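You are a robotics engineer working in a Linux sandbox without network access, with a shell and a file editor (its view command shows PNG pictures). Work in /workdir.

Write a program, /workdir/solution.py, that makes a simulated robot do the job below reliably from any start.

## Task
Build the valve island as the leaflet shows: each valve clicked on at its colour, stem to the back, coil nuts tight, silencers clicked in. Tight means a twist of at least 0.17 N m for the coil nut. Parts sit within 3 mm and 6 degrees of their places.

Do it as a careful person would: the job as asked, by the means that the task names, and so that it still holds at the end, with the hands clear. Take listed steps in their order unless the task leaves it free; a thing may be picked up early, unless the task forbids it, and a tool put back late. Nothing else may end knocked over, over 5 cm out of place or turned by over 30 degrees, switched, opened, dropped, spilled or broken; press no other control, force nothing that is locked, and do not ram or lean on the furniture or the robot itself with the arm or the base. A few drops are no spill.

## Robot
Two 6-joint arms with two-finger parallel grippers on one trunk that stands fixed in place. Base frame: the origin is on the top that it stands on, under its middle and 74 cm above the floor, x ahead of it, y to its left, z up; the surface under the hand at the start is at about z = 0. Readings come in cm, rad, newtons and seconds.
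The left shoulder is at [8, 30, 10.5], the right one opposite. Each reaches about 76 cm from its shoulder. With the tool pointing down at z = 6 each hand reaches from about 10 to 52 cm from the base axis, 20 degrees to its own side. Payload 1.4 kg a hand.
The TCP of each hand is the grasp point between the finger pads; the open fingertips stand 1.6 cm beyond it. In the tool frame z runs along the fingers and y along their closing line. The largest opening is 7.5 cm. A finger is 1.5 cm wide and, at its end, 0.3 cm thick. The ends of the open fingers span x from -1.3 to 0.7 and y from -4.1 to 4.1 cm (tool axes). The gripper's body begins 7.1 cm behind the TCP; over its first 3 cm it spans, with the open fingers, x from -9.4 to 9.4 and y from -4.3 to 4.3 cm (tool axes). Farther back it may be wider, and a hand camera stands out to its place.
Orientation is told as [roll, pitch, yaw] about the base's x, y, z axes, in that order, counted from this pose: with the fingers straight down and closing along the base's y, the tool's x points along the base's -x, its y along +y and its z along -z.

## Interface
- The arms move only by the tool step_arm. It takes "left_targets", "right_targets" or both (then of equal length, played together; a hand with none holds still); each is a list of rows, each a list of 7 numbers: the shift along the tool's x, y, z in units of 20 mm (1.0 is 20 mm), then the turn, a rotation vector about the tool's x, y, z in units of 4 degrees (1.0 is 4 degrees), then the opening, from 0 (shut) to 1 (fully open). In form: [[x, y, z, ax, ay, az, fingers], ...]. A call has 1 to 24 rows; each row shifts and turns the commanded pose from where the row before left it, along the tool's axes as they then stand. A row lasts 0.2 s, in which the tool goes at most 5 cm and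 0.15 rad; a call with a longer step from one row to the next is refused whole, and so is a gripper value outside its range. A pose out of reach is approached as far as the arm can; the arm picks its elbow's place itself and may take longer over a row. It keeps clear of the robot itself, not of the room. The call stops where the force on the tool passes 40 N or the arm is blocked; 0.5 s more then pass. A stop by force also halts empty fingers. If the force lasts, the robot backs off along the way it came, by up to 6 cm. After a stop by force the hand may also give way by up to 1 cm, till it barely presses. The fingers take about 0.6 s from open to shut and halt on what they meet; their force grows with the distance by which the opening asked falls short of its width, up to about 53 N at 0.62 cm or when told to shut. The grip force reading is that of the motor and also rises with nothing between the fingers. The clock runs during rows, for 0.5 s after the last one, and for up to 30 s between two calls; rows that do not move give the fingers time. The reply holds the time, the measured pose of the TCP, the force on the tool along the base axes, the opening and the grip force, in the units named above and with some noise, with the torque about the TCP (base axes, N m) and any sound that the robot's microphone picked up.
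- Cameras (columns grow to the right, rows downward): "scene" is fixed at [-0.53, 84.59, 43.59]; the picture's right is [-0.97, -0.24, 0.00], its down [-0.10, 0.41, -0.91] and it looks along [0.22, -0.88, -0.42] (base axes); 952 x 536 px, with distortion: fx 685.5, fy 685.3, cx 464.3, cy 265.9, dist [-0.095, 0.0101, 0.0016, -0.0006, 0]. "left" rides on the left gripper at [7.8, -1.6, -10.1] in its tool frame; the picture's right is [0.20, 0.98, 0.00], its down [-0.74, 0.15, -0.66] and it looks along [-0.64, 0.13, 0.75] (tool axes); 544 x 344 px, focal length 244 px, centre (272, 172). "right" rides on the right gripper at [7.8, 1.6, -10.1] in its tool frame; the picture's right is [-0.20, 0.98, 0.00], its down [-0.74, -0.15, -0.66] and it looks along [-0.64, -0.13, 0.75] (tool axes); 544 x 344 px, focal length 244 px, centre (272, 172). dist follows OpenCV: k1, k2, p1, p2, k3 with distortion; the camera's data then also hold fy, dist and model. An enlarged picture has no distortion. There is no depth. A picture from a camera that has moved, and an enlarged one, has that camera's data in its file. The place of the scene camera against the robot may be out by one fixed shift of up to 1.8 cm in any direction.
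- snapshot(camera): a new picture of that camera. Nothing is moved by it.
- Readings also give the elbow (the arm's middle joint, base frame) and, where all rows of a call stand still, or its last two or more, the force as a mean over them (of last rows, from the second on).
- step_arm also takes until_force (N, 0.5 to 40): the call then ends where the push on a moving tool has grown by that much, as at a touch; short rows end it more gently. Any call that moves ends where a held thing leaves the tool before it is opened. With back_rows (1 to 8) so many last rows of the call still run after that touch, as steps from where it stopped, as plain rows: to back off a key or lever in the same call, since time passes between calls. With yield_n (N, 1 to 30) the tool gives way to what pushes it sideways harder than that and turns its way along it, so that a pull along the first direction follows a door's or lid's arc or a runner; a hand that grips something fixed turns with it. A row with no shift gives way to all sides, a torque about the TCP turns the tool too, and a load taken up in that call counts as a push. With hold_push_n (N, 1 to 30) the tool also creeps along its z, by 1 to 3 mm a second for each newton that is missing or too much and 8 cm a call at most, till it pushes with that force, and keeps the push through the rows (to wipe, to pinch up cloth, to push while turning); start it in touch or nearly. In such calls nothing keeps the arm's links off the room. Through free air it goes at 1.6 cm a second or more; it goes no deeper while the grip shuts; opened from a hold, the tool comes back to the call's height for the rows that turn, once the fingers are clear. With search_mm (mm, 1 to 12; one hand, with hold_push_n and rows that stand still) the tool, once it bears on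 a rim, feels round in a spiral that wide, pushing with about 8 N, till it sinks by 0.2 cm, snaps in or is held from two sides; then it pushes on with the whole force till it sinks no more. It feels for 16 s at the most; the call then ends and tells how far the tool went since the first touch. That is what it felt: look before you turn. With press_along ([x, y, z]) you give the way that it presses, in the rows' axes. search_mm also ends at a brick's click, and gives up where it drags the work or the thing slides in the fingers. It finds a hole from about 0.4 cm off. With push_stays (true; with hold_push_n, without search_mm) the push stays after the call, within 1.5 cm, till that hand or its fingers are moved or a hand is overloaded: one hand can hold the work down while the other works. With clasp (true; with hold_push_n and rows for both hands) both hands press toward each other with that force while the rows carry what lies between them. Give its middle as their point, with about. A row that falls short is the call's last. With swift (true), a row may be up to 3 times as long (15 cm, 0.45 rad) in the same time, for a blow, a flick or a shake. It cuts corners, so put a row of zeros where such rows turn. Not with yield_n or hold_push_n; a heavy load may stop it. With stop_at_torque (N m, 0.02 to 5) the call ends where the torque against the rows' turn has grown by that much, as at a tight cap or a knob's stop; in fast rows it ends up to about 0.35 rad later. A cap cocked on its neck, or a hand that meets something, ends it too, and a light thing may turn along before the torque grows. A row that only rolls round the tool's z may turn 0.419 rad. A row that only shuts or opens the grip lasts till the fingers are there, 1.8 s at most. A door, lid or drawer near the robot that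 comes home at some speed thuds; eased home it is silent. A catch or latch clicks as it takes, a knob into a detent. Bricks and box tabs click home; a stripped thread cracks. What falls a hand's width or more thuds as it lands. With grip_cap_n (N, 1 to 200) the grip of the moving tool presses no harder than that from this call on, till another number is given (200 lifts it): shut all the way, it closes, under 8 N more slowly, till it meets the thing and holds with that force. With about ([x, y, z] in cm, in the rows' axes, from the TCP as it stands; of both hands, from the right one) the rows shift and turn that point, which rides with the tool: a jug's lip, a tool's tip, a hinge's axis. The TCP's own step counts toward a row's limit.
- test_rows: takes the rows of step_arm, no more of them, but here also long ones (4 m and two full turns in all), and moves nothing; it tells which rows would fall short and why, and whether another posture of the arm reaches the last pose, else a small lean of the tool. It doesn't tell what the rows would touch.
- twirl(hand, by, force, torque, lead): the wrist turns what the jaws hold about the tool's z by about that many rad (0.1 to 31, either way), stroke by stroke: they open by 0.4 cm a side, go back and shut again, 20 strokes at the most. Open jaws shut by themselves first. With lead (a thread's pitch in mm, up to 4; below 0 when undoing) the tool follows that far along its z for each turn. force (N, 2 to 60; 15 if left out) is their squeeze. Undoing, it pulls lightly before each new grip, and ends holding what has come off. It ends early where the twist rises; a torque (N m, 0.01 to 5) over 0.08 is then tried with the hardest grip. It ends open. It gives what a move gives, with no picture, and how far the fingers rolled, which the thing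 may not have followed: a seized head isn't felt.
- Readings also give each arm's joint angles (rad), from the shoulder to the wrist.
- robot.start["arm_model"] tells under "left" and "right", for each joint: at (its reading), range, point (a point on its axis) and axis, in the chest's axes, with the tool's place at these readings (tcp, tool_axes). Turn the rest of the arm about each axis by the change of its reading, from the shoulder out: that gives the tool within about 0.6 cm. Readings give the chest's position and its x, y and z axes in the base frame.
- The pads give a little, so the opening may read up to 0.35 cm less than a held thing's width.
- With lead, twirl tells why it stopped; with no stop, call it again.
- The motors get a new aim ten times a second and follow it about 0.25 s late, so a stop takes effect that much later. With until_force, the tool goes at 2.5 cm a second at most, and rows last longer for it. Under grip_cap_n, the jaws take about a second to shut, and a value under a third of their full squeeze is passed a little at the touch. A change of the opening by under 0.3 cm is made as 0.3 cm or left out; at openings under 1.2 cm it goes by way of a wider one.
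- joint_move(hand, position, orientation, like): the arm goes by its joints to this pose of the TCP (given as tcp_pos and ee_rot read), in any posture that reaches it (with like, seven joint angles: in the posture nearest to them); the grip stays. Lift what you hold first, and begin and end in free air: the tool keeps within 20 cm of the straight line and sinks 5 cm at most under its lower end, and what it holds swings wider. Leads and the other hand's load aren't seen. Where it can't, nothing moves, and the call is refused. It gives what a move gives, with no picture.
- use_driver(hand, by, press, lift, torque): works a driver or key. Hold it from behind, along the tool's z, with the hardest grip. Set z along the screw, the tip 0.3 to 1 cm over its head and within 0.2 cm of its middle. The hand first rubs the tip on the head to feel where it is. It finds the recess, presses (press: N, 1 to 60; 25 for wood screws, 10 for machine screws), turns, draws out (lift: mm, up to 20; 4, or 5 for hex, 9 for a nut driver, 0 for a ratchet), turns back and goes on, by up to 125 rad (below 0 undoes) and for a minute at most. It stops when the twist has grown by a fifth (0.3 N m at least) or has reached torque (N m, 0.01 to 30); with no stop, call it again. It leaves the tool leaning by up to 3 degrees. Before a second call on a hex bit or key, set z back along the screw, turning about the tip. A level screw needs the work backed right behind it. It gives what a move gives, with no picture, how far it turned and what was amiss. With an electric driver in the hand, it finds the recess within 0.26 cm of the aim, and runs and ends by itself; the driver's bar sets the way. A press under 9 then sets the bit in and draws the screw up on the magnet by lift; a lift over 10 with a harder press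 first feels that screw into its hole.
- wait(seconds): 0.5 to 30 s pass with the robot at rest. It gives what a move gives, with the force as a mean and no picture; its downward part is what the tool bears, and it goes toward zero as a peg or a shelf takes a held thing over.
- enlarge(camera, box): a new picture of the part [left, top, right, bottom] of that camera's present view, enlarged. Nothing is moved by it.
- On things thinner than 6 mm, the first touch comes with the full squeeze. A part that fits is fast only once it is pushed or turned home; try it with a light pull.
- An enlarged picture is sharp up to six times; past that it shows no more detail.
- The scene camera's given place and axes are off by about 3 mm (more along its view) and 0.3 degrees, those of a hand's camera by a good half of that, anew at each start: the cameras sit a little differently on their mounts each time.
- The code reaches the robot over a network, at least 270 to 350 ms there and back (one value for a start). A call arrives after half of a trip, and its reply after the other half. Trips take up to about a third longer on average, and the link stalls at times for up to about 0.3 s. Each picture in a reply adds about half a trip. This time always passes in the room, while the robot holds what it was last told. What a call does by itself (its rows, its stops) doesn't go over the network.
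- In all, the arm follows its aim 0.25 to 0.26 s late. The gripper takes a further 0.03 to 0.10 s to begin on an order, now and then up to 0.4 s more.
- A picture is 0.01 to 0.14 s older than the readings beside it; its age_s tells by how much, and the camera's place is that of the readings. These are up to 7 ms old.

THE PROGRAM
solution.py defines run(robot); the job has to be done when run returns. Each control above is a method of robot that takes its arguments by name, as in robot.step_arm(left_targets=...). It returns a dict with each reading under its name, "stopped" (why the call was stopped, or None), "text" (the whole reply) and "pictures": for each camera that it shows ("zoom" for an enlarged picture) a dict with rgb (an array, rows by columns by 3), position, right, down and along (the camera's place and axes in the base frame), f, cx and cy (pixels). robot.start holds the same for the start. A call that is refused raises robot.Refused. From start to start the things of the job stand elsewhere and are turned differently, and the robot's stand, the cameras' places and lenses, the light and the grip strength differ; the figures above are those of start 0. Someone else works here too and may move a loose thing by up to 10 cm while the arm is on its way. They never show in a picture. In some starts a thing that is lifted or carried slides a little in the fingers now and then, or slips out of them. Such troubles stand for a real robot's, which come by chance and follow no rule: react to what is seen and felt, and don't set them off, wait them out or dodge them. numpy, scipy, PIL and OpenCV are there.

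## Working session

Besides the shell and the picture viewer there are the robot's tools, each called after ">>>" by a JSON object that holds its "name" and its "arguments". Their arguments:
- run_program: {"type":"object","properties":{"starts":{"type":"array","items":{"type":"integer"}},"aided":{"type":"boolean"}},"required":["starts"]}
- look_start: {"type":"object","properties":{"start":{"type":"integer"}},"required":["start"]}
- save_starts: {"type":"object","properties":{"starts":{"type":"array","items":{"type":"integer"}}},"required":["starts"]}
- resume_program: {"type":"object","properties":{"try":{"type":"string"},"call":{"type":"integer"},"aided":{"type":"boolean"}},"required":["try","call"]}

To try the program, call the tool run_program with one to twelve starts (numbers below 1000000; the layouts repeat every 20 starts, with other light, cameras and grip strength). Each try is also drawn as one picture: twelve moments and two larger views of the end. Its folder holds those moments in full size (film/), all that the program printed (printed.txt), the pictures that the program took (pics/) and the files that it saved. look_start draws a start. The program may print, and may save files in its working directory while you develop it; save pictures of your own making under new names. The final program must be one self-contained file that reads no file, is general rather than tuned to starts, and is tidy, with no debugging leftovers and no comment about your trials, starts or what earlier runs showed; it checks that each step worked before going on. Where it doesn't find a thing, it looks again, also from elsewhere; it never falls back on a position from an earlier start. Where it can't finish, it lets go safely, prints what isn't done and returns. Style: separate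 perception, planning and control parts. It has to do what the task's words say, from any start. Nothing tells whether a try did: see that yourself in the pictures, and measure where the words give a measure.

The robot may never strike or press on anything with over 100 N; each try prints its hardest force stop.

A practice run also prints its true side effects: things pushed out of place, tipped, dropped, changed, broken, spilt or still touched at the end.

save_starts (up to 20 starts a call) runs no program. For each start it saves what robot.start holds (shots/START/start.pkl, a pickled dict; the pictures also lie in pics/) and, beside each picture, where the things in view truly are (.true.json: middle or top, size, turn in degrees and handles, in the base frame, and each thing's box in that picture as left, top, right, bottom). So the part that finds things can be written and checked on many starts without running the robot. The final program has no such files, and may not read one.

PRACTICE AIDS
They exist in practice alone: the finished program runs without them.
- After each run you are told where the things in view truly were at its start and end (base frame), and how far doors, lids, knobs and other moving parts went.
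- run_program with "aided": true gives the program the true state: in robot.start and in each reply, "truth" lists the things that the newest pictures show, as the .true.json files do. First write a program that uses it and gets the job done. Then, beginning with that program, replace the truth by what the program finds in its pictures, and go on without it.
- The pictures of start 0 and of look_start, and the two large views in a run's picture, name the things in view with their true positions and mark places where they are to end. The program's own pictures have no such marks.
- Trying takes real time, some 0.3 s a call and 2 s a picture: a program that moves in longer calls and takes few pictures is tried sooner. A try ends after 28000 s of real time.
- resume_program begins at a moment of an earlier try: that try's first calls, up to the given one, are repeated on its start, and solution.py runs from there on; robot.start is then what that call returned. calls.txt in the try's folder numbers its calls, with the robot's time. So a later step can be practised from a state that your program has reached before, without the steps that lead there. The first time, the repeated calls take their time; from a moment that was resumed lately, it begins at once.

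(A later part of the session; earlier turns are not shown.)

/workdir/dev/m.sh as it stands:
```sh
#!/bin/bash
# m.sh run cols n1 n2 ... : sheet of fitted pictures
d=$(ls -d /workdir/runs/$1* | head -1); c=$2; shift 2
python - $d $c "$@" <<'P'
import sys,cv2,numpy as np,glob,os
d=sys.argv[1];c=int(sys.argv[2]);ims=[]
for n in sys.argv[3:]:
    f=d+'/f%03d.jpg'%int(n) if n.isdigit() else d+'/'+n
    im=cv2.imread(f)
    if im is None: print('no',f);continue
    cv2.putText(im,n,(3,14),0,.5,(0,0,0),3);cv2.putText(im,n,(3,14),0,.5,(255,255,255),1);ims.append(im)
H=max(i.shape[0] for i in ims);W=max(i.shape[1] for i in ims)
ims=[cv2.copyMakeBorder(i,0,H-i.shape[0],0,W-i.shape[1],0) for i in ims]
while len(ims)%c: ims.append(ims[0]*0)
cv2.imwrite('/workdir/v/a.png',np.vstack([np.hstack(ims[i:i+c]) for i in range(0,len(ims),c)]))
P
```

```bash
cd /workdir; grep -E "STATE|TROUBLE|tighten|off seat|coil turn|label|fingers" runs/058_start151/log.txt | cut -c1-220 | head -120
```

```text
[2255 c991 p130] fingers right q 0.90 [-0.09  0.06  0.38 -0.23 -0.18 -0.13]
[2255 c991 p130] STATE survey
[2255 c992 p131]   off seat coil nut q 0.89 0.90 share 0.55 [ 0.03 -0.07 -0.05  0.35 -0.17  0.3 ] TRUTH [20.2, 3.5, 9.5] yaw -1.0 tilt 0 err [ 0.2   0.08 -0.1 ]
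[2255 c993 p132]   off seat coil q 0.83 0.83 share 0.45 [-0.03 -0.06 -0.19  1.14  0.02 -1.3 ] TRUTH [20.2, 3.6, 7.4] yaw -91.0 tilt 0 err [ 0.15 -0.03 -0.19]
[2260 c995 p132] TROUBLE the right arm was stopped: out of reach
[2260 c995 p132] STATE t995
[2261 c997 p133]   off seat coil nut q 0.86 0.87 share 0.46 [ 0.05 -0.06 -0.04  0.28 -0.22  0.09] TRUTH [20.2, 3.5, 9.5] yaw -1.0 tilt 0 err [ 0.23  0.09 -0.09]
[2261 c998 p134]   off seat coil q 0.87 0.88 share 0.42 [ 0.   -0.04 -0.19 -0.13 -0.7   0.08] TRUTH [20.2, 3.6, 7.4] yaw -91.0 tilt 0 err [ 0.17  0.02 -0.19]
[2269 c1003 p136]   off seat coil q 0.87 0.87 share 0.71 [-0.01  0.08 -0.09  0.25  0.27 -0.99] TRUTH [20.2, 3.6, 7.4] yaw -91.0 tilt 0 err [ 0.17  0.14 -0.09]
[2269 c1003 p136] label [ 0.4  -1.   -2.   -0.83] -90.96059292817475 TRUTH [20.2, 3.6, 7.4] yaw -91.0 tilt 0 err [ 0.17  0.14 -0.09]
[2269 c1003 p136] coil turn -0.9965386533516783 [ 0.4  -1.   -2.   -0.83] TRUTH [20.2, 3.6, 7.4] yaw -91.0 tilt 0 err [0.17 0.06 0.  ]
[2269 c1003 p136] STATE p12
[2269 c1005 p138]   off seat coil nut q 0.00 0.00 share 0.00 [0.  0.  0.2 0.  0.  0. ] TRUTH [20.2, -8.0, 9.5] yaw -17.0 tilt 0 err [0.18 0.07 0.15]
[2276 c1009 p140]   off seat coil nut q 0.85 0.85 share 1.00 [-0.03 -0.01 -0.09  0.13 -0.16  0.03] TRUTH [20.2, -8.0, 9.5] yaw -17.0 tilt 0 err [ 0.16  0.08 -0.14]
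[2276 c1010 p141]   off seat coil q 0.89 0.89 share 0.48 [ 0.    0.06 -0.19 -0.22 -0.21  3.65] TRUTH [20.2, -8.0, 7.4] yaw -177.0 tilt 0 err [ 0.19  0.16 -0.19]
[2282 c1014 p143]   off seat coil q 0.85 0.84 share 0.73 [-0.02  0.08 -0.11  0.15  0.22  3.14] TRUTH [20.2, -8.0, 7.4] yaw -177.0 tilt 0 err [ 0.18  0.19 -0.11]
[2282 c1014 p143] label [ 0.4 -1.9 -1.   0. ] -86.76939115192828 TRUTH [20.2, -8.0, 7.4] yaw -177.0 tilt 0 err [ 0.18  0.19 -0.11]
[2306 c1023 p145]   off seat coil q 0.89 0.91 share 0.78 [ 0.13 -0.02 -0.02  0.13 -0.64  4.12] TRUTH [20.2, -8.0, 7.4] yaw -177.0 tilt 0 err [ 0.26  0.11 -0.02]
[2306 c1023 p145] label [ 3.  -0.6 -1.9 -1. ] -175.61956463227577 TRUTH [20.2, -8.0, 7.4] yaw -177.0 tilt 0 err [ 0.26  0.11 -0.02]
[2306 c1023 p145] coil turn -85.85899646842415 [ 3.  -0.6 -1.9 -1. ] TRUTH [20.2, -8.0, 7.4] yaw -177.0 tilt 0 err [0.15 0.14 0.  ]
[2425 c1088 p147] TROUBLE a coil has turned on its stem
[2425 c1088 p147] STATE t1088
[2425 c1089 p148]   off seat coil nut q 0.85 0.85 share 1.00 [ 0.03 -0.01  0.13  0.25  0.43  0.02] TRUTH [20.2, -8.0, 9.5] yaw 45.0 tilt 0 err [0.18 0.14 0.08]
[2453 c1103 p149] tighten right 84 True [0.   0.   0.41 0.43] 6.103592067574198
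[2453 c1104 p150]   off seat coil nut q 0.88 0.86 share 1.00 [ 0.04 -0.02  0.01 -0.04  0.05 -0.01] TRUTH [20.2, -8.0, 9.4] yaw 3.0 tilt 0 err [0.2  0.13 0.06]
[2453 c1105 p151]   off seat coil q 0.84 0.85 share 0.46 [-0.03 -0.01 -0.06 -0.87  0.61 -5.53] TRUTH [20.2, -8.0, 7.4] yaw -96.0 tilt 0 err [ 0.14  0.16 -0.07]
[2461 c1110 p153]   off seat coil q 0.80 0.82 share 0.79 [-0.07  0.02 -0.08 -0.62 -0.38 -5.2 ] TRUTH [20.2, -8.0, 7.4] yaw -96.0 tilt 0 err [ 0.07  0.19 -0.08]
[2461 c1110 p153] label [ 0.4 -2.  -1.   0. ] -94.9772155883526 TRUTH [20.2, -8.0, 7.4] yaw -96.0 tilt 0 err [ 0.07  0.19 -0.08]
[2471 c1115 p155]   off seat coil q 0.81 0.78 share 0.73 [-0.01 -0.05  0.02  0.37  0.17 -5.4 ] TRUTH [20.2, -8.0, 7.4] yaw -96.0 tilt 0 err [0.14 0.1  0.02]
[2471 c1115 p155] label [ 3.4 -2.  -1.  -1. ] -95.18200467375367 TRUTH [20.2, -8.0, 7.4] yaw -96.0 tilt 0 err [0.14 0.1  0.02]
[2471 c1115 p155] coil turn -5.4320841851027675 [ 3.4 -2.  -1.  -1. ] TRUTH [20.2, -8.0, 7.4] yaw -96.0 tilt 0 err [0.14 0.16 0.  ]
[2555 c1173 p157] TROUBLE a coil has turned on its stem
[2555 c1173 p157] STATE t1173
[2555 c1174 p158]   off seat coil nut q 0.86 0.87 share 1.00 [-0.03  0.04  0.17 -0.49 -0.09  0.01] TRUTH [20.2, -8.0, 9.5] yaw 116.0 tilt 0 err [0.11 0.21 0.12]
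[2594 c1191 p159] tighten right 84 True [0.   0.   0.3  0.32 0.39] 6.103592067574211
[2594 c1192 p160]   off seat coil nut q 0.83 0.83 share 1.00 [ 0.02 -0.02  0.01  0.52  0.31  0.01] TRUTH [20.2, -8.0, 9.5] yaw 8.0 tilt 0 err [ 0.17  0.13 -0.04]
[2594 c1193 p161]   off seat coil q 0.70 0.69 share 0.51 [ 0.05 -0.02 -0.14  0.26 -0.07 -1.95] TRUTH [20.2, -8.1, 7.4] yaw -92.0 tilt 0 err [ 0.19  0.24 -0.14]
[2603 c1198 p163]   off seat coil q 0.72 0.73 share 0.74 [ 0.08 -0.01 -0.05  0.32 -0.3  -1.8 ] TRUTH [20.2, -8.1, 7.4] yaw -92.0 tilt 0 err [ 0.21  0.26 -0.05]
[2603 c1198 p163] label [ 3.6  -1.84  0.    0.  ] -91.57105889395632 TRUTH [20.2, -8.1, 7.4] yaw -92.0 tilt 0 err [ 0.21  0.26 -0.05]
[2603 c1198 p163] coil turn -1.8132212070678804 [ 3.6  -1.84  0.    0.  ] TRUTH [20.2, -8.1, 7.4] yaw -92.0 tilt 0 err [0.14 0.27 0.  ]
[2603 c1198 p163] STATE p12
[2603 c1200 p165]   off seat coil nut q 0.13 0.23 share 1.00 [ -0.07  -0.15   0.18 -19.25  -0.25  -0.  ] TRUTH [20.2, 3.5, 9.5] yaw -1.0 tilt 0 err [ 0.04 -5.46  0.1 ]
[2611 c1204 p167]   off seat coil nut q 0.03 0.05 share 1.00 [ 0.    0.01  0.02 -0.18  0.13 -0.  ] TRUTH [20.2, 3.5, 9.5] yaw -1.0 tilt 0 err [ 0.12 -5.51 -0.03]
[2615 c1208 p169]   off seat coil nut q 0.01 0.06 share 0.87 [-0.02 -0.   -0.68  0.07 -0.37 -0.  ] TRUTH [20.2, 3.5, 9.5] yaw -1.0 tilt 0 err [ 0.09 -5.52 -0.73]
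[2615 c1208 p169] TROUBLE a coil nut is not on its stem
[2615 c1208 p169] STATE t1208
[2722 c1261 p178]   off seat coil nut q 0.79 0.80 share 1.00 [ 0.04 -0.05  0.04  0.13  1.34  0.07] TRUTH [20.2, -2.3, 9.5] yaw -126.0 tilt 180 err [ 0.18  0.21 -0.01]
[3233 c1416 p179] tighten right 83 False [0. 0.] 10.94190233756779
[3233 c1417 p180]   off seat coil nut q 0.72 0.72 share 1.00 [ 0.04  0.02  0.15 -0.68 -0.42  0.01] TRUTH [20.3, -2.2, 9.5] yaw 104.0 tilt 180 err [0.06 0.18 0.1 ]
[3233 c1417 p180] TROUBLE a coil nut is not tight
[3233 c1417 p180] STATE t1417
[3233 c1418 p181]   off seat coil nut q 0.72 0.73 share 1.00 [ 0.04  0.02  0.15 -0.71 -0.34  0.02] TRUTH [20.3, -2.2, 9.5] yaw 104.0 tilt 180 err [0.06 0.19 0.1 ]
[3773 c1599 p182] tighten right 83 False [0. 0.] 21.38246660439607
[3773 c1600 p183]   off seat coil nut q 0.74 0.73 share 1.00 [ 0.03  0.04  0.11 -1.01 -0.03  0.01] TRUTH [20.2, -2.2, 9.5] yaw -58.0 tilt 180 err [0.15 0.21 0.06]
[3773 c1600 p183] TROUBLE a coil nut is not tight
[3773 c1600 p183] STATE t1600
[3773 c1601 p184]   off seat coil nut q 0.73 0.74 share 1.00 [ 0.03  0.04  0.11 -0.92  0.04  0.01] TRUTH [20.2, -2.2, 9.5] yaw -58.0 tilt 180 err [0.15 0.21 0.06]
[4318 c1786 p185] tighten right 83 False [0. 0.] 31.823030871224358
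[4318 c1787 p186]   off seat coil nut q 0.73 0.75 share 1.00 [ 0.05  0.02  0.13 -0.78 -0.06  0.  ] TRUTH [20.3, -2.2, 9.5] yaw -132.0 tilt 180 err [0.06 0.19 0.08]
[4318 c1787 p186] TROUBLE a coil nut is not tight
[4318 c1787 p186] STATE t1787
[4318 c1788 p187]   off seat coil nut q 0.73 0.75 share 1.00 [ 0.05  0.03  0.13 -0.92  0.13  0.01] TRUTH [20.3, -2.2, 9.5] yaw -132.0 tilt 180 err [0.07 0.19 0.08]
[4860 c1970 p188] tighten right 83 False [0. 0.] 42.263595138052594
[4860 c1971 p189]   off seat coil nut q 0.74 0.78 share 1.00 [ 0.05  0.02  0.12 -0.56 -0.27 -0.  ] TRUTH [20.2, -2.2, 9.5] yaw 151.0 tilt 180 err [0.17 0.18 0.07]
[4860 c1971 p189] TROUBLE a coil nut is not tight
[4860 c1971 p189] STATE t1971
[4860 c1972 p190]   off seat coil nut q 0.74 0.78 share 1.00 [ 0.05  0.02  0.12 -0.74 -0.29  0.  ] TRUTH [20.2, -2.2, 9.5] yaw 151.0 tilt 180 err [0.16 0.18 0.07]
[5400 c2154 p191] tighten right 83 False [0. 0.] 52.704159404880826
[5400 c2155 p192]   off seat coil nut q 0.74 0.76 share 1.00 [ 0.04  0.03  0.12 -0.92 -0.47  0.03] TRUTH [20.2, -2.2, 9.5] yaw 32.0 tilt 180 err [0.15 0.19 0.07]
[5400 c2155 p192] TROUBLE a coil nut is not tight
[5400 c2155 p192] STATE t2155
[5400 c2156 p193]   off seat coil nut q 0.76 0.76 share 1.00 [ 0.05  0.02  0.09 -0.76 -0.16  0.01] TRUTH [20.2, -2.2, 9.5] yaw 32.0 tilt 180 err [0.16 0.18 0.04]
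[5949 c2344 p194] tighten right 83 False [0. 0.] 63.14472367170906
[5949 c2345 p195]   off seat coil nut q 0.74 0.74 share 1.00 [ 0.05  0.02  0.12 -0.56 -0.19 -0.  ] TRUTH [20.2, -2.2, 9.5] yaw -73.0 tilt 180 err [0.16 0.18 0.07]
[5949 c2345 p195] TROUBLE a coil nut is not tight
[5949 c2345 p195] STATE t2345
[5949 c2346 p196]   off seat coil nut q 0.74 0.75 share 1.00 [ 0.04  0.03  0.14 -0.61 -0.01  0.01] TRUTH [20.2, -2.2, 9.5] yaw -73.0 tilt 180 err [0.15 0.18 0.09]
[6493 c2531 p197] tighten right 83 False [0. 0.] 73.58528793853792
[6493 c2532 p198]   off seat coil nut q 0.76 0.77 share 1.00 [ 0.06  0.03  0.08 -0.83 -0.32  0.01] TRUTH [20.3, -2.2, 9.5] yaw -166.0 tilt 180 err [0.07 0.19 0.03]
[6493 c2532 p198] TROUBLE a coil nut is not tight
[6493 c2532 p198] STATE t2532
[6493 c2533 p199]   off seat coil nut q 0.76 0.78 share 1.00 [ 0.06  0.04  0.09 -0.97 -0.35  0.02] TRUTH [20.3, -2.2, 9.5] yaw -166.0 tilt 180 err [0.07 0.19 0.04]
[7040 c2719 p200] tighten right 83 False [0. 0.] 84.02585220536683
[7040 c2720 p201]   off seat coil nut q 0.76 0.77 share 1.00 [ 0.04  0.03  0.13 -0.78 -0.26  0.02] TRUTH [20.2, -2.2, 9.5] yaw 88.0 tilt 180 err [0.15 0.19 0.08]
[7040 c2720 p201] TROUBLE a coil nut is not tight
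[7040 c2720 p201] STATE t2720
[7040 c2721 p202]   off seat coil nut q 0.76 0.78 share 1.00 [ 0.04  0.03  0.13 -0.8  -0.3   0.02] TRUTH [20.2, -2.2, 9.5] yaw 88.0 tilt 180 err [0.15 0.18 0.08]
[7588 c2906 p203] tighten right 83 False [0. 0.] 94.46641647219575
[7588 c2907 p204]   off seat coil nut q 0.76 0.77 share 1.00 [ 0.    0.04  0.05 -0.94 -0.4  -0.04] TRUTH [20.2, -2.1, 9.5] yaw -29.0 tilt 180 err [ 0.11  0.1  -0.  ]
[7588 c2907 p204] TROUBLE a coil nut is not tight
[7588 c2907 p204] STATE t2907
[7588 c2908 p205]   off seat coil nut q 0.75 0.78 share 1.00 [ 0.01  0.04  0.04 -0.86 -0.47 -0.02] TRUTH [20.2, -2.1, 9.5] yaw -29.0 tilt 180 err [ 0.12  0.09 -0.01]
[8128 c3091 p206] tighten right 83 False [0. 0.] 104.90698073902466
[8128 c3092 p207]   off seat coil nut q 0.76 0.78 share 1.00 [ 0.03  0.01  0.13 -0.69 -0.41  0.01] TRUTH [20.2, -2.2, 9.5] yaw -150.0 tilt 180 err [0.14 0.16 0.08]
[8128 c3092 p207] TROUBLE a coil nut is not tight
[8128 c3092 p207] STATE t3092
[8128 c3093 p208]   off seat coil nut q 0.76 0.77 share 1.00 [ 0.03  0.01  0.13 -0.58 -0.24  0.06] TRUTH [20.2, -2.2, 9.5] yaw -150.0 tilt 180 err [0.13 0.15 0.08]
[8672 c3276 p209] tighten right 83 False [0. 0.] 115.34754500585358
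[8672 c3277 p210]   off seat coil nut q 0.75 0.77 share 1.00 [ 0.05  0.06  0.05 -0.82 -0.26  0.  ] TRUTH [20.2, -2.1, 9.5] yaw 59.0 tilt 180 err [0.16 0.11 0.  ]
[8672 c3277 p210] TROUBLE a coil nut is not tight
[8672 c3277 p210] STATE t3277
```

```bash
cd /workdir; sed -n '/c1208 p169\] TROUBLE/,/c1261 p178/p' runs/058_start151/log.txt | cut -c1-220; dev/m.sh 058_start151 3 165 172 173 174 175 176 177 178 180
```

```text
[2615 c1208 p169] TROUBLE a coil nut is not on its stem
[2615 c1208 p169] STATE t1208
[2620 c1211 p170] find coil nut [20.39 -2.13  0.  ] 1 1
[2625 c1214 p171] find coil nut [20.39  6.87  0.  ] 1 0
[2654 c1223 p172] leaning 0.76 0.78 [0.18 0.61 0.06]
[2654 c1223 p172] take coil nut left shift [-0.09 -0.03 -0.  ] tilt 8 open 3.9 sag 0.14 q 0.76 TRUTH [12.9, 6.9, 0.7] yaw -102.0 tilt 180 err [-0.01  0.12 -0.05] -> 0.0
[2673 c1235 p172]     unsettled [ 0.15  0.03 -0.05] 5 [ 1.29 -0.02  2.25  0.94  1.41 -1.33]
[2676 c1237 p172]   at grasp [-0.04  0.07 -0.24] width 2.27 2.4 54.2
[2679 c1239 p173]   grip q 0.85 share 0.96 [-0.1   0.12 -0.12 -0.35 -0.24  0.03]
[2691 c1243 p174]   grip q 0.78 share 0.96 [ 0.01  0.   -0.02 -0.08  0.2   0.01]
[2698 c1247 p174]     unsettled [ 0.04 -0.04  0.1 ] 3 [1.07 0.34 1.43 1.36 1.67 1.09]
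[2698 c1248 p175]   grip q 0.76 share 0.96 [ 0.02  0.   -0.04 -0.09  0.23  0.01]
[2698 c1248 p175]   over [-0.15 -0.11  1.19  0.02  0.46 -0.  ] TRUTH [20.1, -2.3, 10.6] yaw 51.0 tilt 179 err [0.04 0.25 0.04]
[2705 c1251 p175]   entered [-0.    0.01 -0.01  0.55  0.22  0.  ] [-2.6, 1.6, 2.8]
[2715 c1257 p177]   grip q 0.85 share 0.97 [-0.06 -0.01  0.09 -0.15 -0.11  0.03]
[2715 c1257 p177]   started 63 [-0.12 -0.19  0.03] TRUTH [20.2, -2.3, 9.5] yaw -126.0 tilt 179 err [ 0.01  0.08 -0.02]
[2722 c1261 p178]   off seat coil nut q 0.79 0.80 share 1.00 [ 0.04 -0.05  0.04  0.13  1.34  0.07] TRUTH [20.2, -2.3, 9.5] yaw -126.0 tilt 180 err [ 0.18  0.21 -0.01]
```

View /workdir/v/a.png

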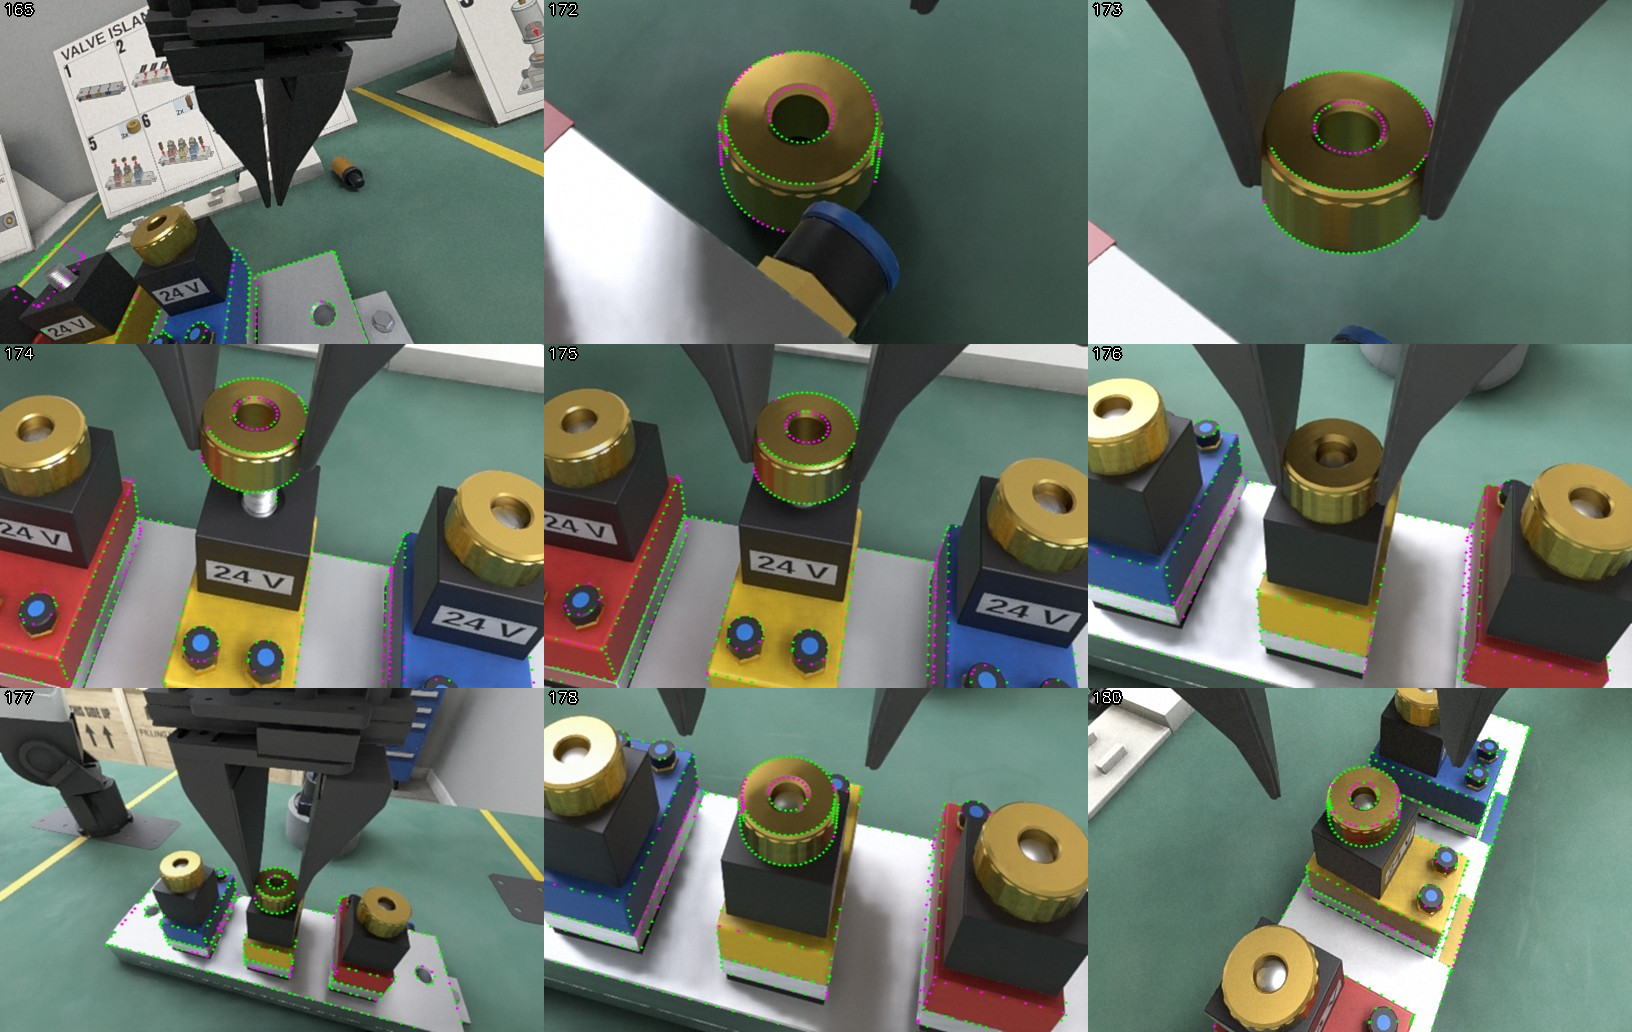

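```bash
cd /workdir; sed -n 1,426p src/g_planning.py
```

```text
# ======================================================================================
# Planning: room for the hand, routes, viewpoints, and grasps with the regrasps between them
# ======================================================================================

PARKED = np.array([-0.8, -0.15, 1.55, 1.35, 1.57, 0.8])
READY = np.array([0.0, -0.1, 1.7, 1.35, 1.57, 0.0])
JOINT_MARGIN = 0.06
HAND_MARKS = np.array([(0, 0, FINGER_TIP), (-9, 0, -7), (8, 0, -11)])
LEAST_GAP, OVERLAP, REGRASP_COST = 0.7, 0.7, 2.5
NUT_GRIP, STROKE_STEP = 0.5, 0.05


def carried(poses, points):
    """Points of a body at each of many poses."""
    return points @ poses[..., :3, :3].swapaxes(-1, -2) + poses[..., None, :3, 3]


def balls(points, radius):
    """Rows of x, y, z and radius."""
    return np.c_[points, np.full(len(points), radius)]


@functools.lru_cache
def hand_balls(hand, opening):
    """Balls that cover a hand, in the tool's frame."""
    parts = [balls(PALM.solids[0].skin(1.6), 0.5), balls([(-4.4, 0, z) for z in (-11, -14, -17)], 3.6)]
    lens = np.array([8.5, -1.8 if hand == "left" else 1.8, -10.9])
    parts += [balls([lens, lens - 1.5 * Z], 2.1), balls(np.linspace((-1.4, 0, -12), lens, 8), 1.1)]
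    for sign, finger in FINGERS.items():
        tip, blade, root = finger.solids
        for points, radius in ((np.vstack([tip.corners, tip.skin(0.55)]), 0.0), (blade.skin(1.1), 0.25),
                               (root.skin(1.5), 0.4)):
            parts.append(balls(points + Y * sign * opening / 2, radius))
    return np.vstack(parts)


class Room:
    """How much room a hand has among the things of the scene and the robot's own body."""

    def __init__(self, scene, hand, postures, without=None):
        self.scene, self.hand, self.calibration = scene, hand, scene.calibration
        self.chain = self.calibration.chains[hand]
        fixed = [(TRUNK, np.eye(4))] + [(ARM_BASE, frame(chain.base)) for chain in self.calibration.chains.values()]
        self.bodies = [(shape, inverse(pose)) for shape, pose in scene.bodies(without) + fixed]
        other = HANDS[1 - HANDS.index(hand)]
        chain, q = self.calibration.chains[other], postures[other]
        shoulder, elbow, fore, wrist = chain.joints(q)
        foot = np.linspace((0, -8, 3.5), (0, 8, 3.5), 5)
        self.robot = np.vstack([balls(np.linspace(shoulder, elbow, 7), 5.0), balls(np.linspace(elbow, fore, 7), 8.0),
                                balls([wrist, *moved(chain.forward(q), [(-4, 0, -7), (0, 0, -2), (7, 0, -11)])], 6.5),
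                                balls(np.linspace(0 * Z, (-8.4, 0, 30), 9), 5.9),
                                balls(chain.base + foot, 4.8), balls(self.chain.base + foot, 4.8)])

    def at_points(self, points, radii=0.0):
        """Distances of points, or of balls, from everything but the table; they count up to 3 cm."""
        room = np.full(len(points), 3.0) + radii
        if self.scene.manifold_shape is not None:
            room = np.minimum(room, self.scene.clutter.distance(points) - 0.2)
        for shape, into in self.bodies:
            local = moved(into, points)
            close = np.maximum(shape.low - local, local - shape.high).max(1) < room
            if close.any():
                room[close] = np.minimum(room[close], shape.distance(local[close]))
        return room - radii

    def around(self, q, opening, load=None):
        """For each posture, the hand's distances from things, from the table and from the robot."""
        cover = hand_balls(self.hand, round(opening, 1))
        if load is not None:
            cover = np.vstack([cover, balls(load, 0.1)])
        points, radii = carried(self.calibration.tool(self.hand, q), cover[:, :3]), cover[:, 3]
        things = self.at_points(points.reshape(-1, 3), np.tile(radii, len(q))).reshape(len(q), -1).min(1)
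        joints = self.chain.joints(q)
        wrist = np.stack([joints[:, 2], joints[:, 3], joints[:, 3] + self.chain.wrist_axes(q)[:, :, 0] * 5], axis=1)
        things = np.minimum(things, self.at_points(wrist.reshape(-1, 3), 4.0).reshape(-1, 3).min(1))
        some = (radii > 1) | (np.arange(len(radii)) % 4 == 0)
        some[ConvexHull(cover[:, :3]).vertices] = True
        robot = self._from_robot(q, np.concatenate([points[:, some], wrist], axis=1), np.r_[radii[some], 4.5, 3.5, 3.8])
        return np.array([things, (points[..., 2] - radii).min(1), robot])

    def _from_robot(self, q, points, radii):
        """For each posture, the distance of its balls from the robot, and from postures that the robot has barred."""
        joints = self.chain.joints(q)
        upper_arm = np.linspace(joints[:, 0], joints[:, 1], 7, axis=1)
        middles = np.concatenate([upper_arm, np.broadcast_to(self.robot[:, :3], (len(q), len(self.robot), 3))], axis=1)
        gaps = np.linalg.norm(points[:, :, None] - middles[:, None], axis=3) - np.r_[[4.6] * 7, self.robot[:, 3]]
        barred = [12 * np.abs(q - posture).max(1) - 2.5 for posture in self.chain.barred]
        return np.min([(gaps.min(2) - radii).min(1), *barred], axis=0)

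    def clearance(self, q, opening):
        return self.around(np.atleast_2d(q), opening).min(0)

    def joint_margin(self, tools, rise):
        """How far the joints stay from their limits at tool poses, and on rising from them."""
        postures = (self.calibration.posture(self.hand, frame(Z * up) @ tools) for up in (0, rise))
        return np.minimum(*(self.calibration.margin(self.hand, q) for q in postures))

    def _raised(self, q, up, back):
        T = self.chain.forward(q)
        q = self.chain.backward(shifted(T, up * Z - back * unit((T[:3, 3] - self.chain.base) * (1, 1, 0))))
        q = np.clip(q, self.chain.limits[:, 0] + 0.04, self.chain.limits[:, 1] - 0.04)
        q[3] -= max(0, 0.04 - self.calibration.play(self.hand, q)[1])
        return q

    def _lack(self, path, opening, load):
        """How much room a path lacks, summed along it; infinite if it comes too close anywhere.

        What is asked for, from things, the table and the robot, grows as the hand moves sideways from the path's ends.
        """
        q = np.vstack([np.linspace(a, b, 2 + int(np.abs(b - a).max() / 0.04)) for a, b in zip(path, path[1:])])
        room, marks = self.around(q, opening, load), carried(self.chain.forward(q), HAND_MARKS)[..., :2]
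        asked = np.array([[2.5], [2.0], [1.5]])
        for end in (0, -1):
            away = np.linalg.norm(marks - marks[end], axis=2).max(1)
            asked = np.minimum(asked, room[:, [end]] - 0.25 + np.outer((0.5, 0.3, 0.1), away))
        return np.inf if (room < np.minimum(asked, 1.3) - 0.6).any() else (np.maximum(0, asked - room) ** 2).sum()

    def route(self, start, end, opening, load=None):
        """Postures that lead clear of everything from one posture to another, or None."""
        lifts = [(0, 0), (3, 0), (6, 0), (9, 0), (13, 0), (3, 5), (8, 5), (13, 8), (18, 12)]
        firsts, lasts = ([self._raised(q, *lift) for lift in lifts] for q in (start, end))
        paths = [np.array([start, a, b, end]) for a in firsts for b in lasts]
        paths.sort(key=lambda path: np.linalg.norm(np.diff(path[:, :4], axis=0), axis=1).sum())
        paths += [np.array([start, a, READY, b, end]) for a in firsts[2::2] for b in lasts[2::2]]
        best = (np.inf, None)
        for path in paths:
            best = min(best, (self._lack(path, opening, load), path[1:]), key=lambda pair: pair[0])
            if best[0] < 0.05:
                break
        return best[1]

    def viewpoint(self, q_now, points, distance, random, normals=None):
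        """A posture from which the camera sees points well, from the side of their normals. Returns its worth too."""
        count, mount = 3000, self.calibration.mount(self.hand)
        yaw, pitch, roll = random.uniform((-math.pi, -0.6, -0.4), (math.pi, 0.6, 0.4), (count, 3)).T
        tools = np.tile(np.eye(4), (count, 1, 1))
        tools[:, :3, :3] = about(2, yaw) @ about(1, pitch) @ about(0, roll) @ TOOL_DOWN
        sights = np.c_[random.uniform((-0.4, -0.5), (0.4, -0.25), (count, 2)), np.ones(count)]
        sights *= distance * random.uniform(0.85, 1.3, (count, 1)) / np.linalg.norm(sights, axis=1, keepdims=True)
        tools[:, :3, 3] = points.mean(0) - (tools[:, :3, :3] @ moved(mount, sights)[..., None])[..., 0]
        q = self.calibration.posture(self.hand, tools)
        reached = (self.calibration.margin(self.hand, q) > JOINT_MARGIN) & (tools[:, 2, 3] > 5)
        q, tools = q[reached], tools[reached]
        offsets = points - (tools @ mount)[:, None, :3, 3]
        local, ranges = offsets @ (tools @ mount)[:, :3, :3], np.linalg.norm(offsets, axis=2)
        rays = offsets / ranges[..., None]
        worth = (np.abs(local[..., :2]) < local[..., 2:] * (1.05, 0.66)).all(2) * distance / ranges
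        if normals is None:
            worth = worth * ramp(-rays[..., 2], 0.3, 0.8) * (1 - 0.3 * ramp(-rays[..., 2], 0.9, 0.97))
        else:
            worth = worth * ramp(-(rays * normals).sum(2), 0.2, 0.5)
        effort = 0.04 * np.abs(q - q_now).sum(1)
        best = (0.0, None)
        for i in np.argsort(effort - worth.mean(1))[:80]:
            if worth[i].mean() - effort[i] > best[0] and self.clearance(q[i], SHUT)[0] > 2:
                bodies = hand_bodies(tools[i], SHUT) + self.scene.bodies()
                seen = cast(bodies, (tools[i] @ mount)[:3, 3], rays[i])[0] > ranges[i] - 0.3
                best = max(best, ((worth[i] * seen).mean() - effort[i], q[i]), key=lambda pair: pair[0])
        return best


@functools.lru_cache
def grasps_of(kind):
    """All grasps of a kind of part: the tool's pose in the part's frame, the width gripped, and a cost."""
    poses, widths, costs = [], [], []
    for point, axis, width, depths, aside, cost in kind.pinches:
        hand = hand_balls("left", round(width + 2 * LEAST_GAP, 1))
        endwise = axis[2] != 0
        closings = (axis,) if kind.round and not endwise else (axis, -axis)
        steps = range(1 if kind.round and endwise else 48)
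        for closing, step, depth, side in itertools.product(closings, steps, depths, sorted({-aside, 0, aside})):
            z = rotation(axis * step * 7.5 * DEG) @ (X if endwise else -Z)
            x = np.cross(closing, z)
            T = frame(point + (depth - FINGER_TIP) * z + side * x, np.c_[x, closing, z])
            if (kind.shape.distance(moved(T, hand[:, :3])) - hand[:, 3]).min() > 0.2:
                poses.append(T)
                widths.append(width)
                shallow = 0.8 * (1 - depth / max(depths)) + 6 * max(0, OVERLAP - depth - point[2])
                costs.append(cost + shallow + 0.6 * (side != 0))
    return np.array(poses), np.array(widths), np.array(costs)


class Place:
    """Where a part may be, and how far the hand must be able to rise there; a seat has its y on the manifold."""

    def __init__(self, pose, rise, y=None):
        self.pose, self.rise, self.y, self.final = pose, rise, y, y is not None


def rise_over(kind, pose):
    """How far the hand must rise for its fingertips to clear a part."""
    return np.ptp(moved(pose, kind.shape.corners)[:, 2]) + 1.5


class Move:
    """One carry: which hand takes which part with what tool pose and width, and where the part goes."""

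    def __init__(self, part, hand, tool, width, place, put, cost):
        self.part, self.hand, self.tool, self.width = part, hand, tool, width
        self.place, self.put, self.cost = place, put, cost


class Carrying:
    """Plans how one part gets to one of its goals, if need be by way of free spots on the table.

    A node is one hand in one grasp with the part at one place. Nodes are costed roughly in bulk, and checked
    for room only when the cheapest chain of carries uses them. The slant is a further cost on the directions of
    the tool's axes, which brings about other grasps than those that have led to trouble.
    """

    def __init__(self, scene, part, goals, slant, spots=(), width=None):
        self.scene, self.part = scene, part
        self.grasps, self.widths, self.grasp_costs = grasps_of(part.kind)
        if part.grip is not None:
            self.grasps = np.concatenate([self.grasps, inverse(part.grip)[None]])
            self.widths, self.grasp_costs = np.r_[self.widths, width], np.r_[self.grasp_costs, 1.0]
        self.rooms = {hand: Room(scene, hand, dict.fromkeys(HANDS, PARKED), part) for hand in HANDS}
        self.places, self.nodes = [], []
        self._add([Place(part.pose, rise_over(part.kind, part.pose))])
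        self._add(goals)
        ways = [n for n in part.kind.steady if spots and (part.mishaps or n < part.kind.usual)]
        for rest, period in (part.kind.rests[n] for n in ways):
            yaws = np.arange(0, FULL, 20 * DEG) if period else [0.0]
            rise = rise_over(part.kind, rest)
            self._add([Place(frame(spot, about(2, yaw)) @ rest, rise) for spot in spots for yaw in yaws])
        self.place, self.hand, self.grasp, self.tool, self.cost = (np.concatenate(a) for a in zip(*self.nodes))
        self.key = self.hand * len(self.grasps) + self.grasp
        self.cost += (self.tool[:, :3, :3] * slant).sum((1, 2)) + np.linalg.norm(slant, axis=0).sum()
        self.final = np.array([place.final for place in self.places])[self.place]
        self.checked = np.zeros(len(self.cost), bool)

    def _add(self, places):
        """Adds the nodes of places that differ only by a shift and a yaw."""
        first, final, kind = len(self.places), places[0].final, self.part.kind
        self.places += places
        local = (kind.alike[:, None] @ self.grasps).reshape(-1, 4, 4)
        grasp = np.tile(np.arange(len(self.grasps)), len(kind.alike))
        tools = places[0].pose @ local
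        cover = hand_balls("left", 3.0)
        lowest = (tools[:, 2, :3] @ cover[:, :3].T + tools[:, 2, 3:] - cover[:, 3]).min(1)
        tilt = np.arccos(np.clip(-tools[:, 2, 2], -1, 1))
        uneven = np.abs(tools[:, 2, 1])
        keep = (lowest > 0.04) & (uneven < (0.2 if first else 0.45)) & (tilt < (kind.seat.tilt if final else 1.05))
        cost = (self.grasp_costs[grasp] + (1.5 if final else 0.6) * tilt + 3 * uneven)[keep]
        tools = np.array([place.pose for place in places])[:, None] @ local[keep]
        if final:
            cost = cost + 0.3 * (1 + tools[..., 0, 0]) + 2 * np.maximum(0, -tools[..., 2, 0] - 0.35)
        for number, hand in enumerate(HANDS):
            margin = self.rooms[hand].joint_margin(tools, places[0].rise)
            place, index = np.nonzero(margin > JOINT_MARGIN)
            self.nodes.append((first + place, np.full(len(place), number), grasp[keep][index], tools[place, index],
                               (cost + 3 * np.maximum(0, 0.25 - margin))[place, index]))

    def _check(self, node):
        hand, place = HANDS[self.hand[node]], self.places[self.place[node]]
        room, tool = self.rooms[hand], self.tool[node]
        q = self.scene.calibration.posture(hand, [tool, shifted(tool, place.rise * Z)])
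        things, table, robot = room.around(q, self.widths[self.grasp[node]] + LEAST_GAP).min(1)
        if self.place[node] and not place.final:
            things = min(things, room.at_points(moved(place.pose, self.part.kind.shape.skin)).min() - 1)
        self.checked[node] = True
        self.cost[node] += np.maximum(0, (0.7 - things, 0.25 - table, 2.5 - robot)) @ (2.5, 4, 1.2)
        if things < 0.1 or robot < -1.3:
            self.cost[node] = np.inf

    def _cheapest(self, held):
        """The nodes of the cheapest chain: take, put, take, put and so on; a held part is not taken first."""
        start, interim = self.place == 0, (self.place > 0) & ~self.final
        putting = np.where(self.final, self.cost, np.inf)
        for _ in range(4):
            onward = np.full(2 * len(self.grasps), np.inf)
            np.minimum.at(onward, self.key, putting)
            taking = self.cost + onward[self.key]
            leaving = np.full(len(self.places), np.inf)
            np.minimum.at(leaving, self.place, taking)
            putting = np.where(interim, self.cost + REGRASP_COST + leaving[self.place], putting)
        choice, chain = np.where(start, taking, np.inf) if held is None else np.where(held, putting, np.inf), []
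        if not np.isfinite(choice.min(initial=np.inf)):
            return np.inf, []
        total = choice.min()
        while not (chain and self.final[chain[-1]]):
            chain.append(node := int(choice.argmin()))
            if (len(chain) + (held is not None)) % 2:
                choice = np.where(self.key == self.key[node], putting, np.inf)
            else:
                choice = np.where(self.place == self.place[node], taking, np.inf)
        return total, chain

    def _solve(self, held=None):
        for _ in range(600):
            total, chain = self._cheapest(held)
            if self.checked[chain].all():
                return total, chain
            for node in chain:
                if not self.checked[node]:
                    self._check(node)
        return np.inf, []

    def first_move(self):
        for node in np.flatnonzero(self.place == 0):
            self._check(node)
        total, chain = self._solve()
        return self._move(*chain[:2], total) if chain else None

    def move_of_held(self, hand):
        """Where the part goes next from the grip that a hand has on it."""
        held = self.key == (HANDS.index(hand) + 1) * len(self.grasps) - 1
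        self.cost[held & self.final] += 20 * self.part.needs_regrasp
        total, chain = self._solve(held)
        return self._move(chain[0], chain[0], total) if chain else None

    def _move(self, take, put, total):
        return Move(self.part, HANDS[self.hand[take]], self.tool[take], self.widths[self.grasp[take]],
                    self.places[self.place[put]], self.tool[put], total)


def free_spots(scene, part, random, count=14):
    """Spots of bare table, well spread, where a part can be set down and taken again."""
    x, y = np.meshgrid(np.arange(11.0, 44, 1.5), scene.manifold[1, 3] + np.arange(-27.0, 27, 1.5))
    spots = np.c_[x.ravel(), y.ravel(), np.zeros(x.size)]
    room = Room(scene, HANDS[0], dict.fromkeys(HANDS, PARKED), part)
    ring = np.vstack([about(2, np.arange(8) * math.pi / 4) @ X * radius for radius in (1.5, 4)]) + Z * 0.5
    spots = spots[room.at_points((spots[:, None] + ring).reshape(-1, 3)).reshape(len(spots), -1).min(1) > 1.5]
    chosen = list(spots[random.permutation(len(spots))[:1]])
    while 0 < len(chosen) < min(count, len(spots)):
        chosen.append(spots[np.linalg.norm(spots[:, None] - chosen, axis=2).min(1).argmax()])
    return chosen


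def plan_move(scene, parts, goals, random, variety):
    """The first carry of the cheapest way to bring one of the parts to one of the goals, or None."""
    def cheapest(moves):
        return min(filter(None, moves), key=lambda move: move.cost, default=None)

    slant = random.normal(0, 0.15, (3, 3)) * variety
    direct = cheapest(Carrying(scene, part, goals, slant).first_move() for part in parts)
    if direct and direct.cost < REGRASP_COST + 2:
        return direct
    return cheapest(Carrying(scene, part, goals, slant, free_spots(scene, part, random)).first_move() for part in parts)


def plan_held(scene, part, hand, width, goals, random):
    """The carry for a part that is in a hand already, or None."""
    return Carrying(scene, part, goals, np.zeros((3, 3)), free_spots(scene, part, random), width).move_of_held(hand)


def plan_lay_down(scene, part, hand, tool, random):
    """A carry that lays a held part on the nearest bare table just as it hangs, or None."""
    room, pose = Room(scene, hand, dict.fromkeys(HANDS, PARKED)), tool @ part.grip
    lowest = min(moved(pose, part.kind.shape.corners)[:, 2].min(), tool[2, 3] - FINGER_TIP)
    for shift in sorted(free_spots(scene, part, random, 40) - np.r_[pose[:2, 3], lowest], key=np.linalg.norm):
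        put = shifted(tool, shift)
        q = scene.calibration.posture(hand, put)
        if room.joint_margin(put, 4) > 0 and room.around(q[None], FULL_OPENING)[::2].min() > 0:
            return Move(part, hand, tool, None, Place(shifted(pose, shift), rise_over(part.kind, pose)), put, 0)
    return None


def adapted(scene, move):
    """A move with its end made to suit the grip that the hand truly has, or None if it then lacks room."""
    put = nearest_tool(move.part.kind, move.place.pose, move.part.grip, move.put)
    room = Room(scene, move.hand, dict.fromkeys(HANDS, PARKED))
    clearances = room.around(scene.calibration.posture(move.hand, put)[None], move.width + LEAST_GAP)[:, 0]
    if room.joint_margin(put, move.place.rise) < JOINT_MARGIN / 3 or (clearances < (-0.1, -0.35, -1.5)).any():
        return None
    return Move(move.part, move.hand, move.tool, move.width, move.place, put, move.cost)


def seat_pose(scene, kind, y, above=0.0):
    return scene.manifold @ kind.seated(y, above)


def seat_of(scene, kind, y):
    """Where a part is let go at a station or port; the place's rise takes it just clear of what it goes over."""
    return Place(seat_pose(scene, kind, y, kind.seat.drop), kind.seat.entry - kind.seat.drop + 1.0, y)


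def nearest_tool(kind, pose, grip, near):
    """The tool pose that has a held part at a pose: of those that are alike, the nearest to another."""
    if kind.round:
        R = (inverse(pose) @ near @ grip)[:3, :3]
        return pose @ turned(Z * math.atan2(R[1, 0] - R[0, 1], R[0, 0] + R[1, 1])) @ inverse(grip)
    return min(pose @ kind.alike @ inverse(grip), key=lambda tool: separation(tool, near)[1])


def upright_tools(pose, tip, yaws):
    """Tool poses that point down along a pose's z, with the fingertips at a height above its origin."""
    return np.array([pose @ frame(Z * (tip + FINGER_TIP), about(2, yaw) @ TOOL_DOWN) for yaw in yaws])


def turnable(scene, hand, tools):
    """Which tool poses a hand can take, leaning by no more than a grip on a nut allows."""
    calibration, chain = scene.calibration, scene.calibration.chains[hand]
    q = calibration.leaning_posture(hand, tools)
    upright = (calibration.tool(hand, q)[:, :3, 2] * tools[:, :3, 2]).sum(1) > math.cos(3.5 * DEG)
    return upright & (calibration.margin(hand, q) > 0.02) & (np.abs(q[:, 5]) < chain.limits[5, 1] - 0.12)


def plan_strokes(scene, y):
    """The hand for the nut at a station (the nearer one is steadier) and the clockwise yaws of its longest stroke."""
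    seat, yaws, choices = seat_pose(scene, NUT, y), np.arange(FULL, -FULL, -STROKE_STEP), []
    for hand, chain in scene.calibration.chains.items():
        runs, count = ndimage.label(turnable(scene, hand, upright_tools(seat, NUT_GRIP, yaws)))
        stroke = max((yaws[runs == n + 1] for n in range(count)), key=len, default=yaws[:0])
        choices.append((min(len(stroke), 40) - 0.5 * np.linalg.norm(seat[:3, 3] - chain.base), hand, stroke))
    return max(choices, key=lambda choice: choice[0])[1:]


def plan_first_stroke(scene, hand, y, tool):
    """Tool poses that turn a held nut clockwise about its stem, by up to half a turn."""
    seat = seat_pose(scene, NUT, y)
    tools = seat @ np.array([turned(-Z * angle) for angle in np.arange(0, HALF, STROKE_STEP)]) @ inverse(seat) @ tool
    return tools[:max(1, np.cumprod(turnable(scene, hand, tools)).sum())]


def plan_nut_entry(scene, move):
    """The tool's pose for putting a held nut on: with room for a first stroke, and a view from the front or back."""
    seat, room = move.place.pose, Room(scene, move.hand, dict.fromkeys(HANDS, PARKED))
    tools = seat @ NUT.alike @ inverse(seat) @ move.put
    strokes = np.array([len(plan_first_stroke(scene, move.hand, move.place.y, tool)) for tool in tools]) * STROKE_STEP
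    worth = np.minimum(strokes, 1.6) + np.abs(tools[:, 0, 0]) - 0.2 * tools[:, 0, 0]
    return tools[np.argmax(worth + 40 * np.minimum(room.joint_margin(tools, move.place.rise), JOINT_MARGIN))]
```

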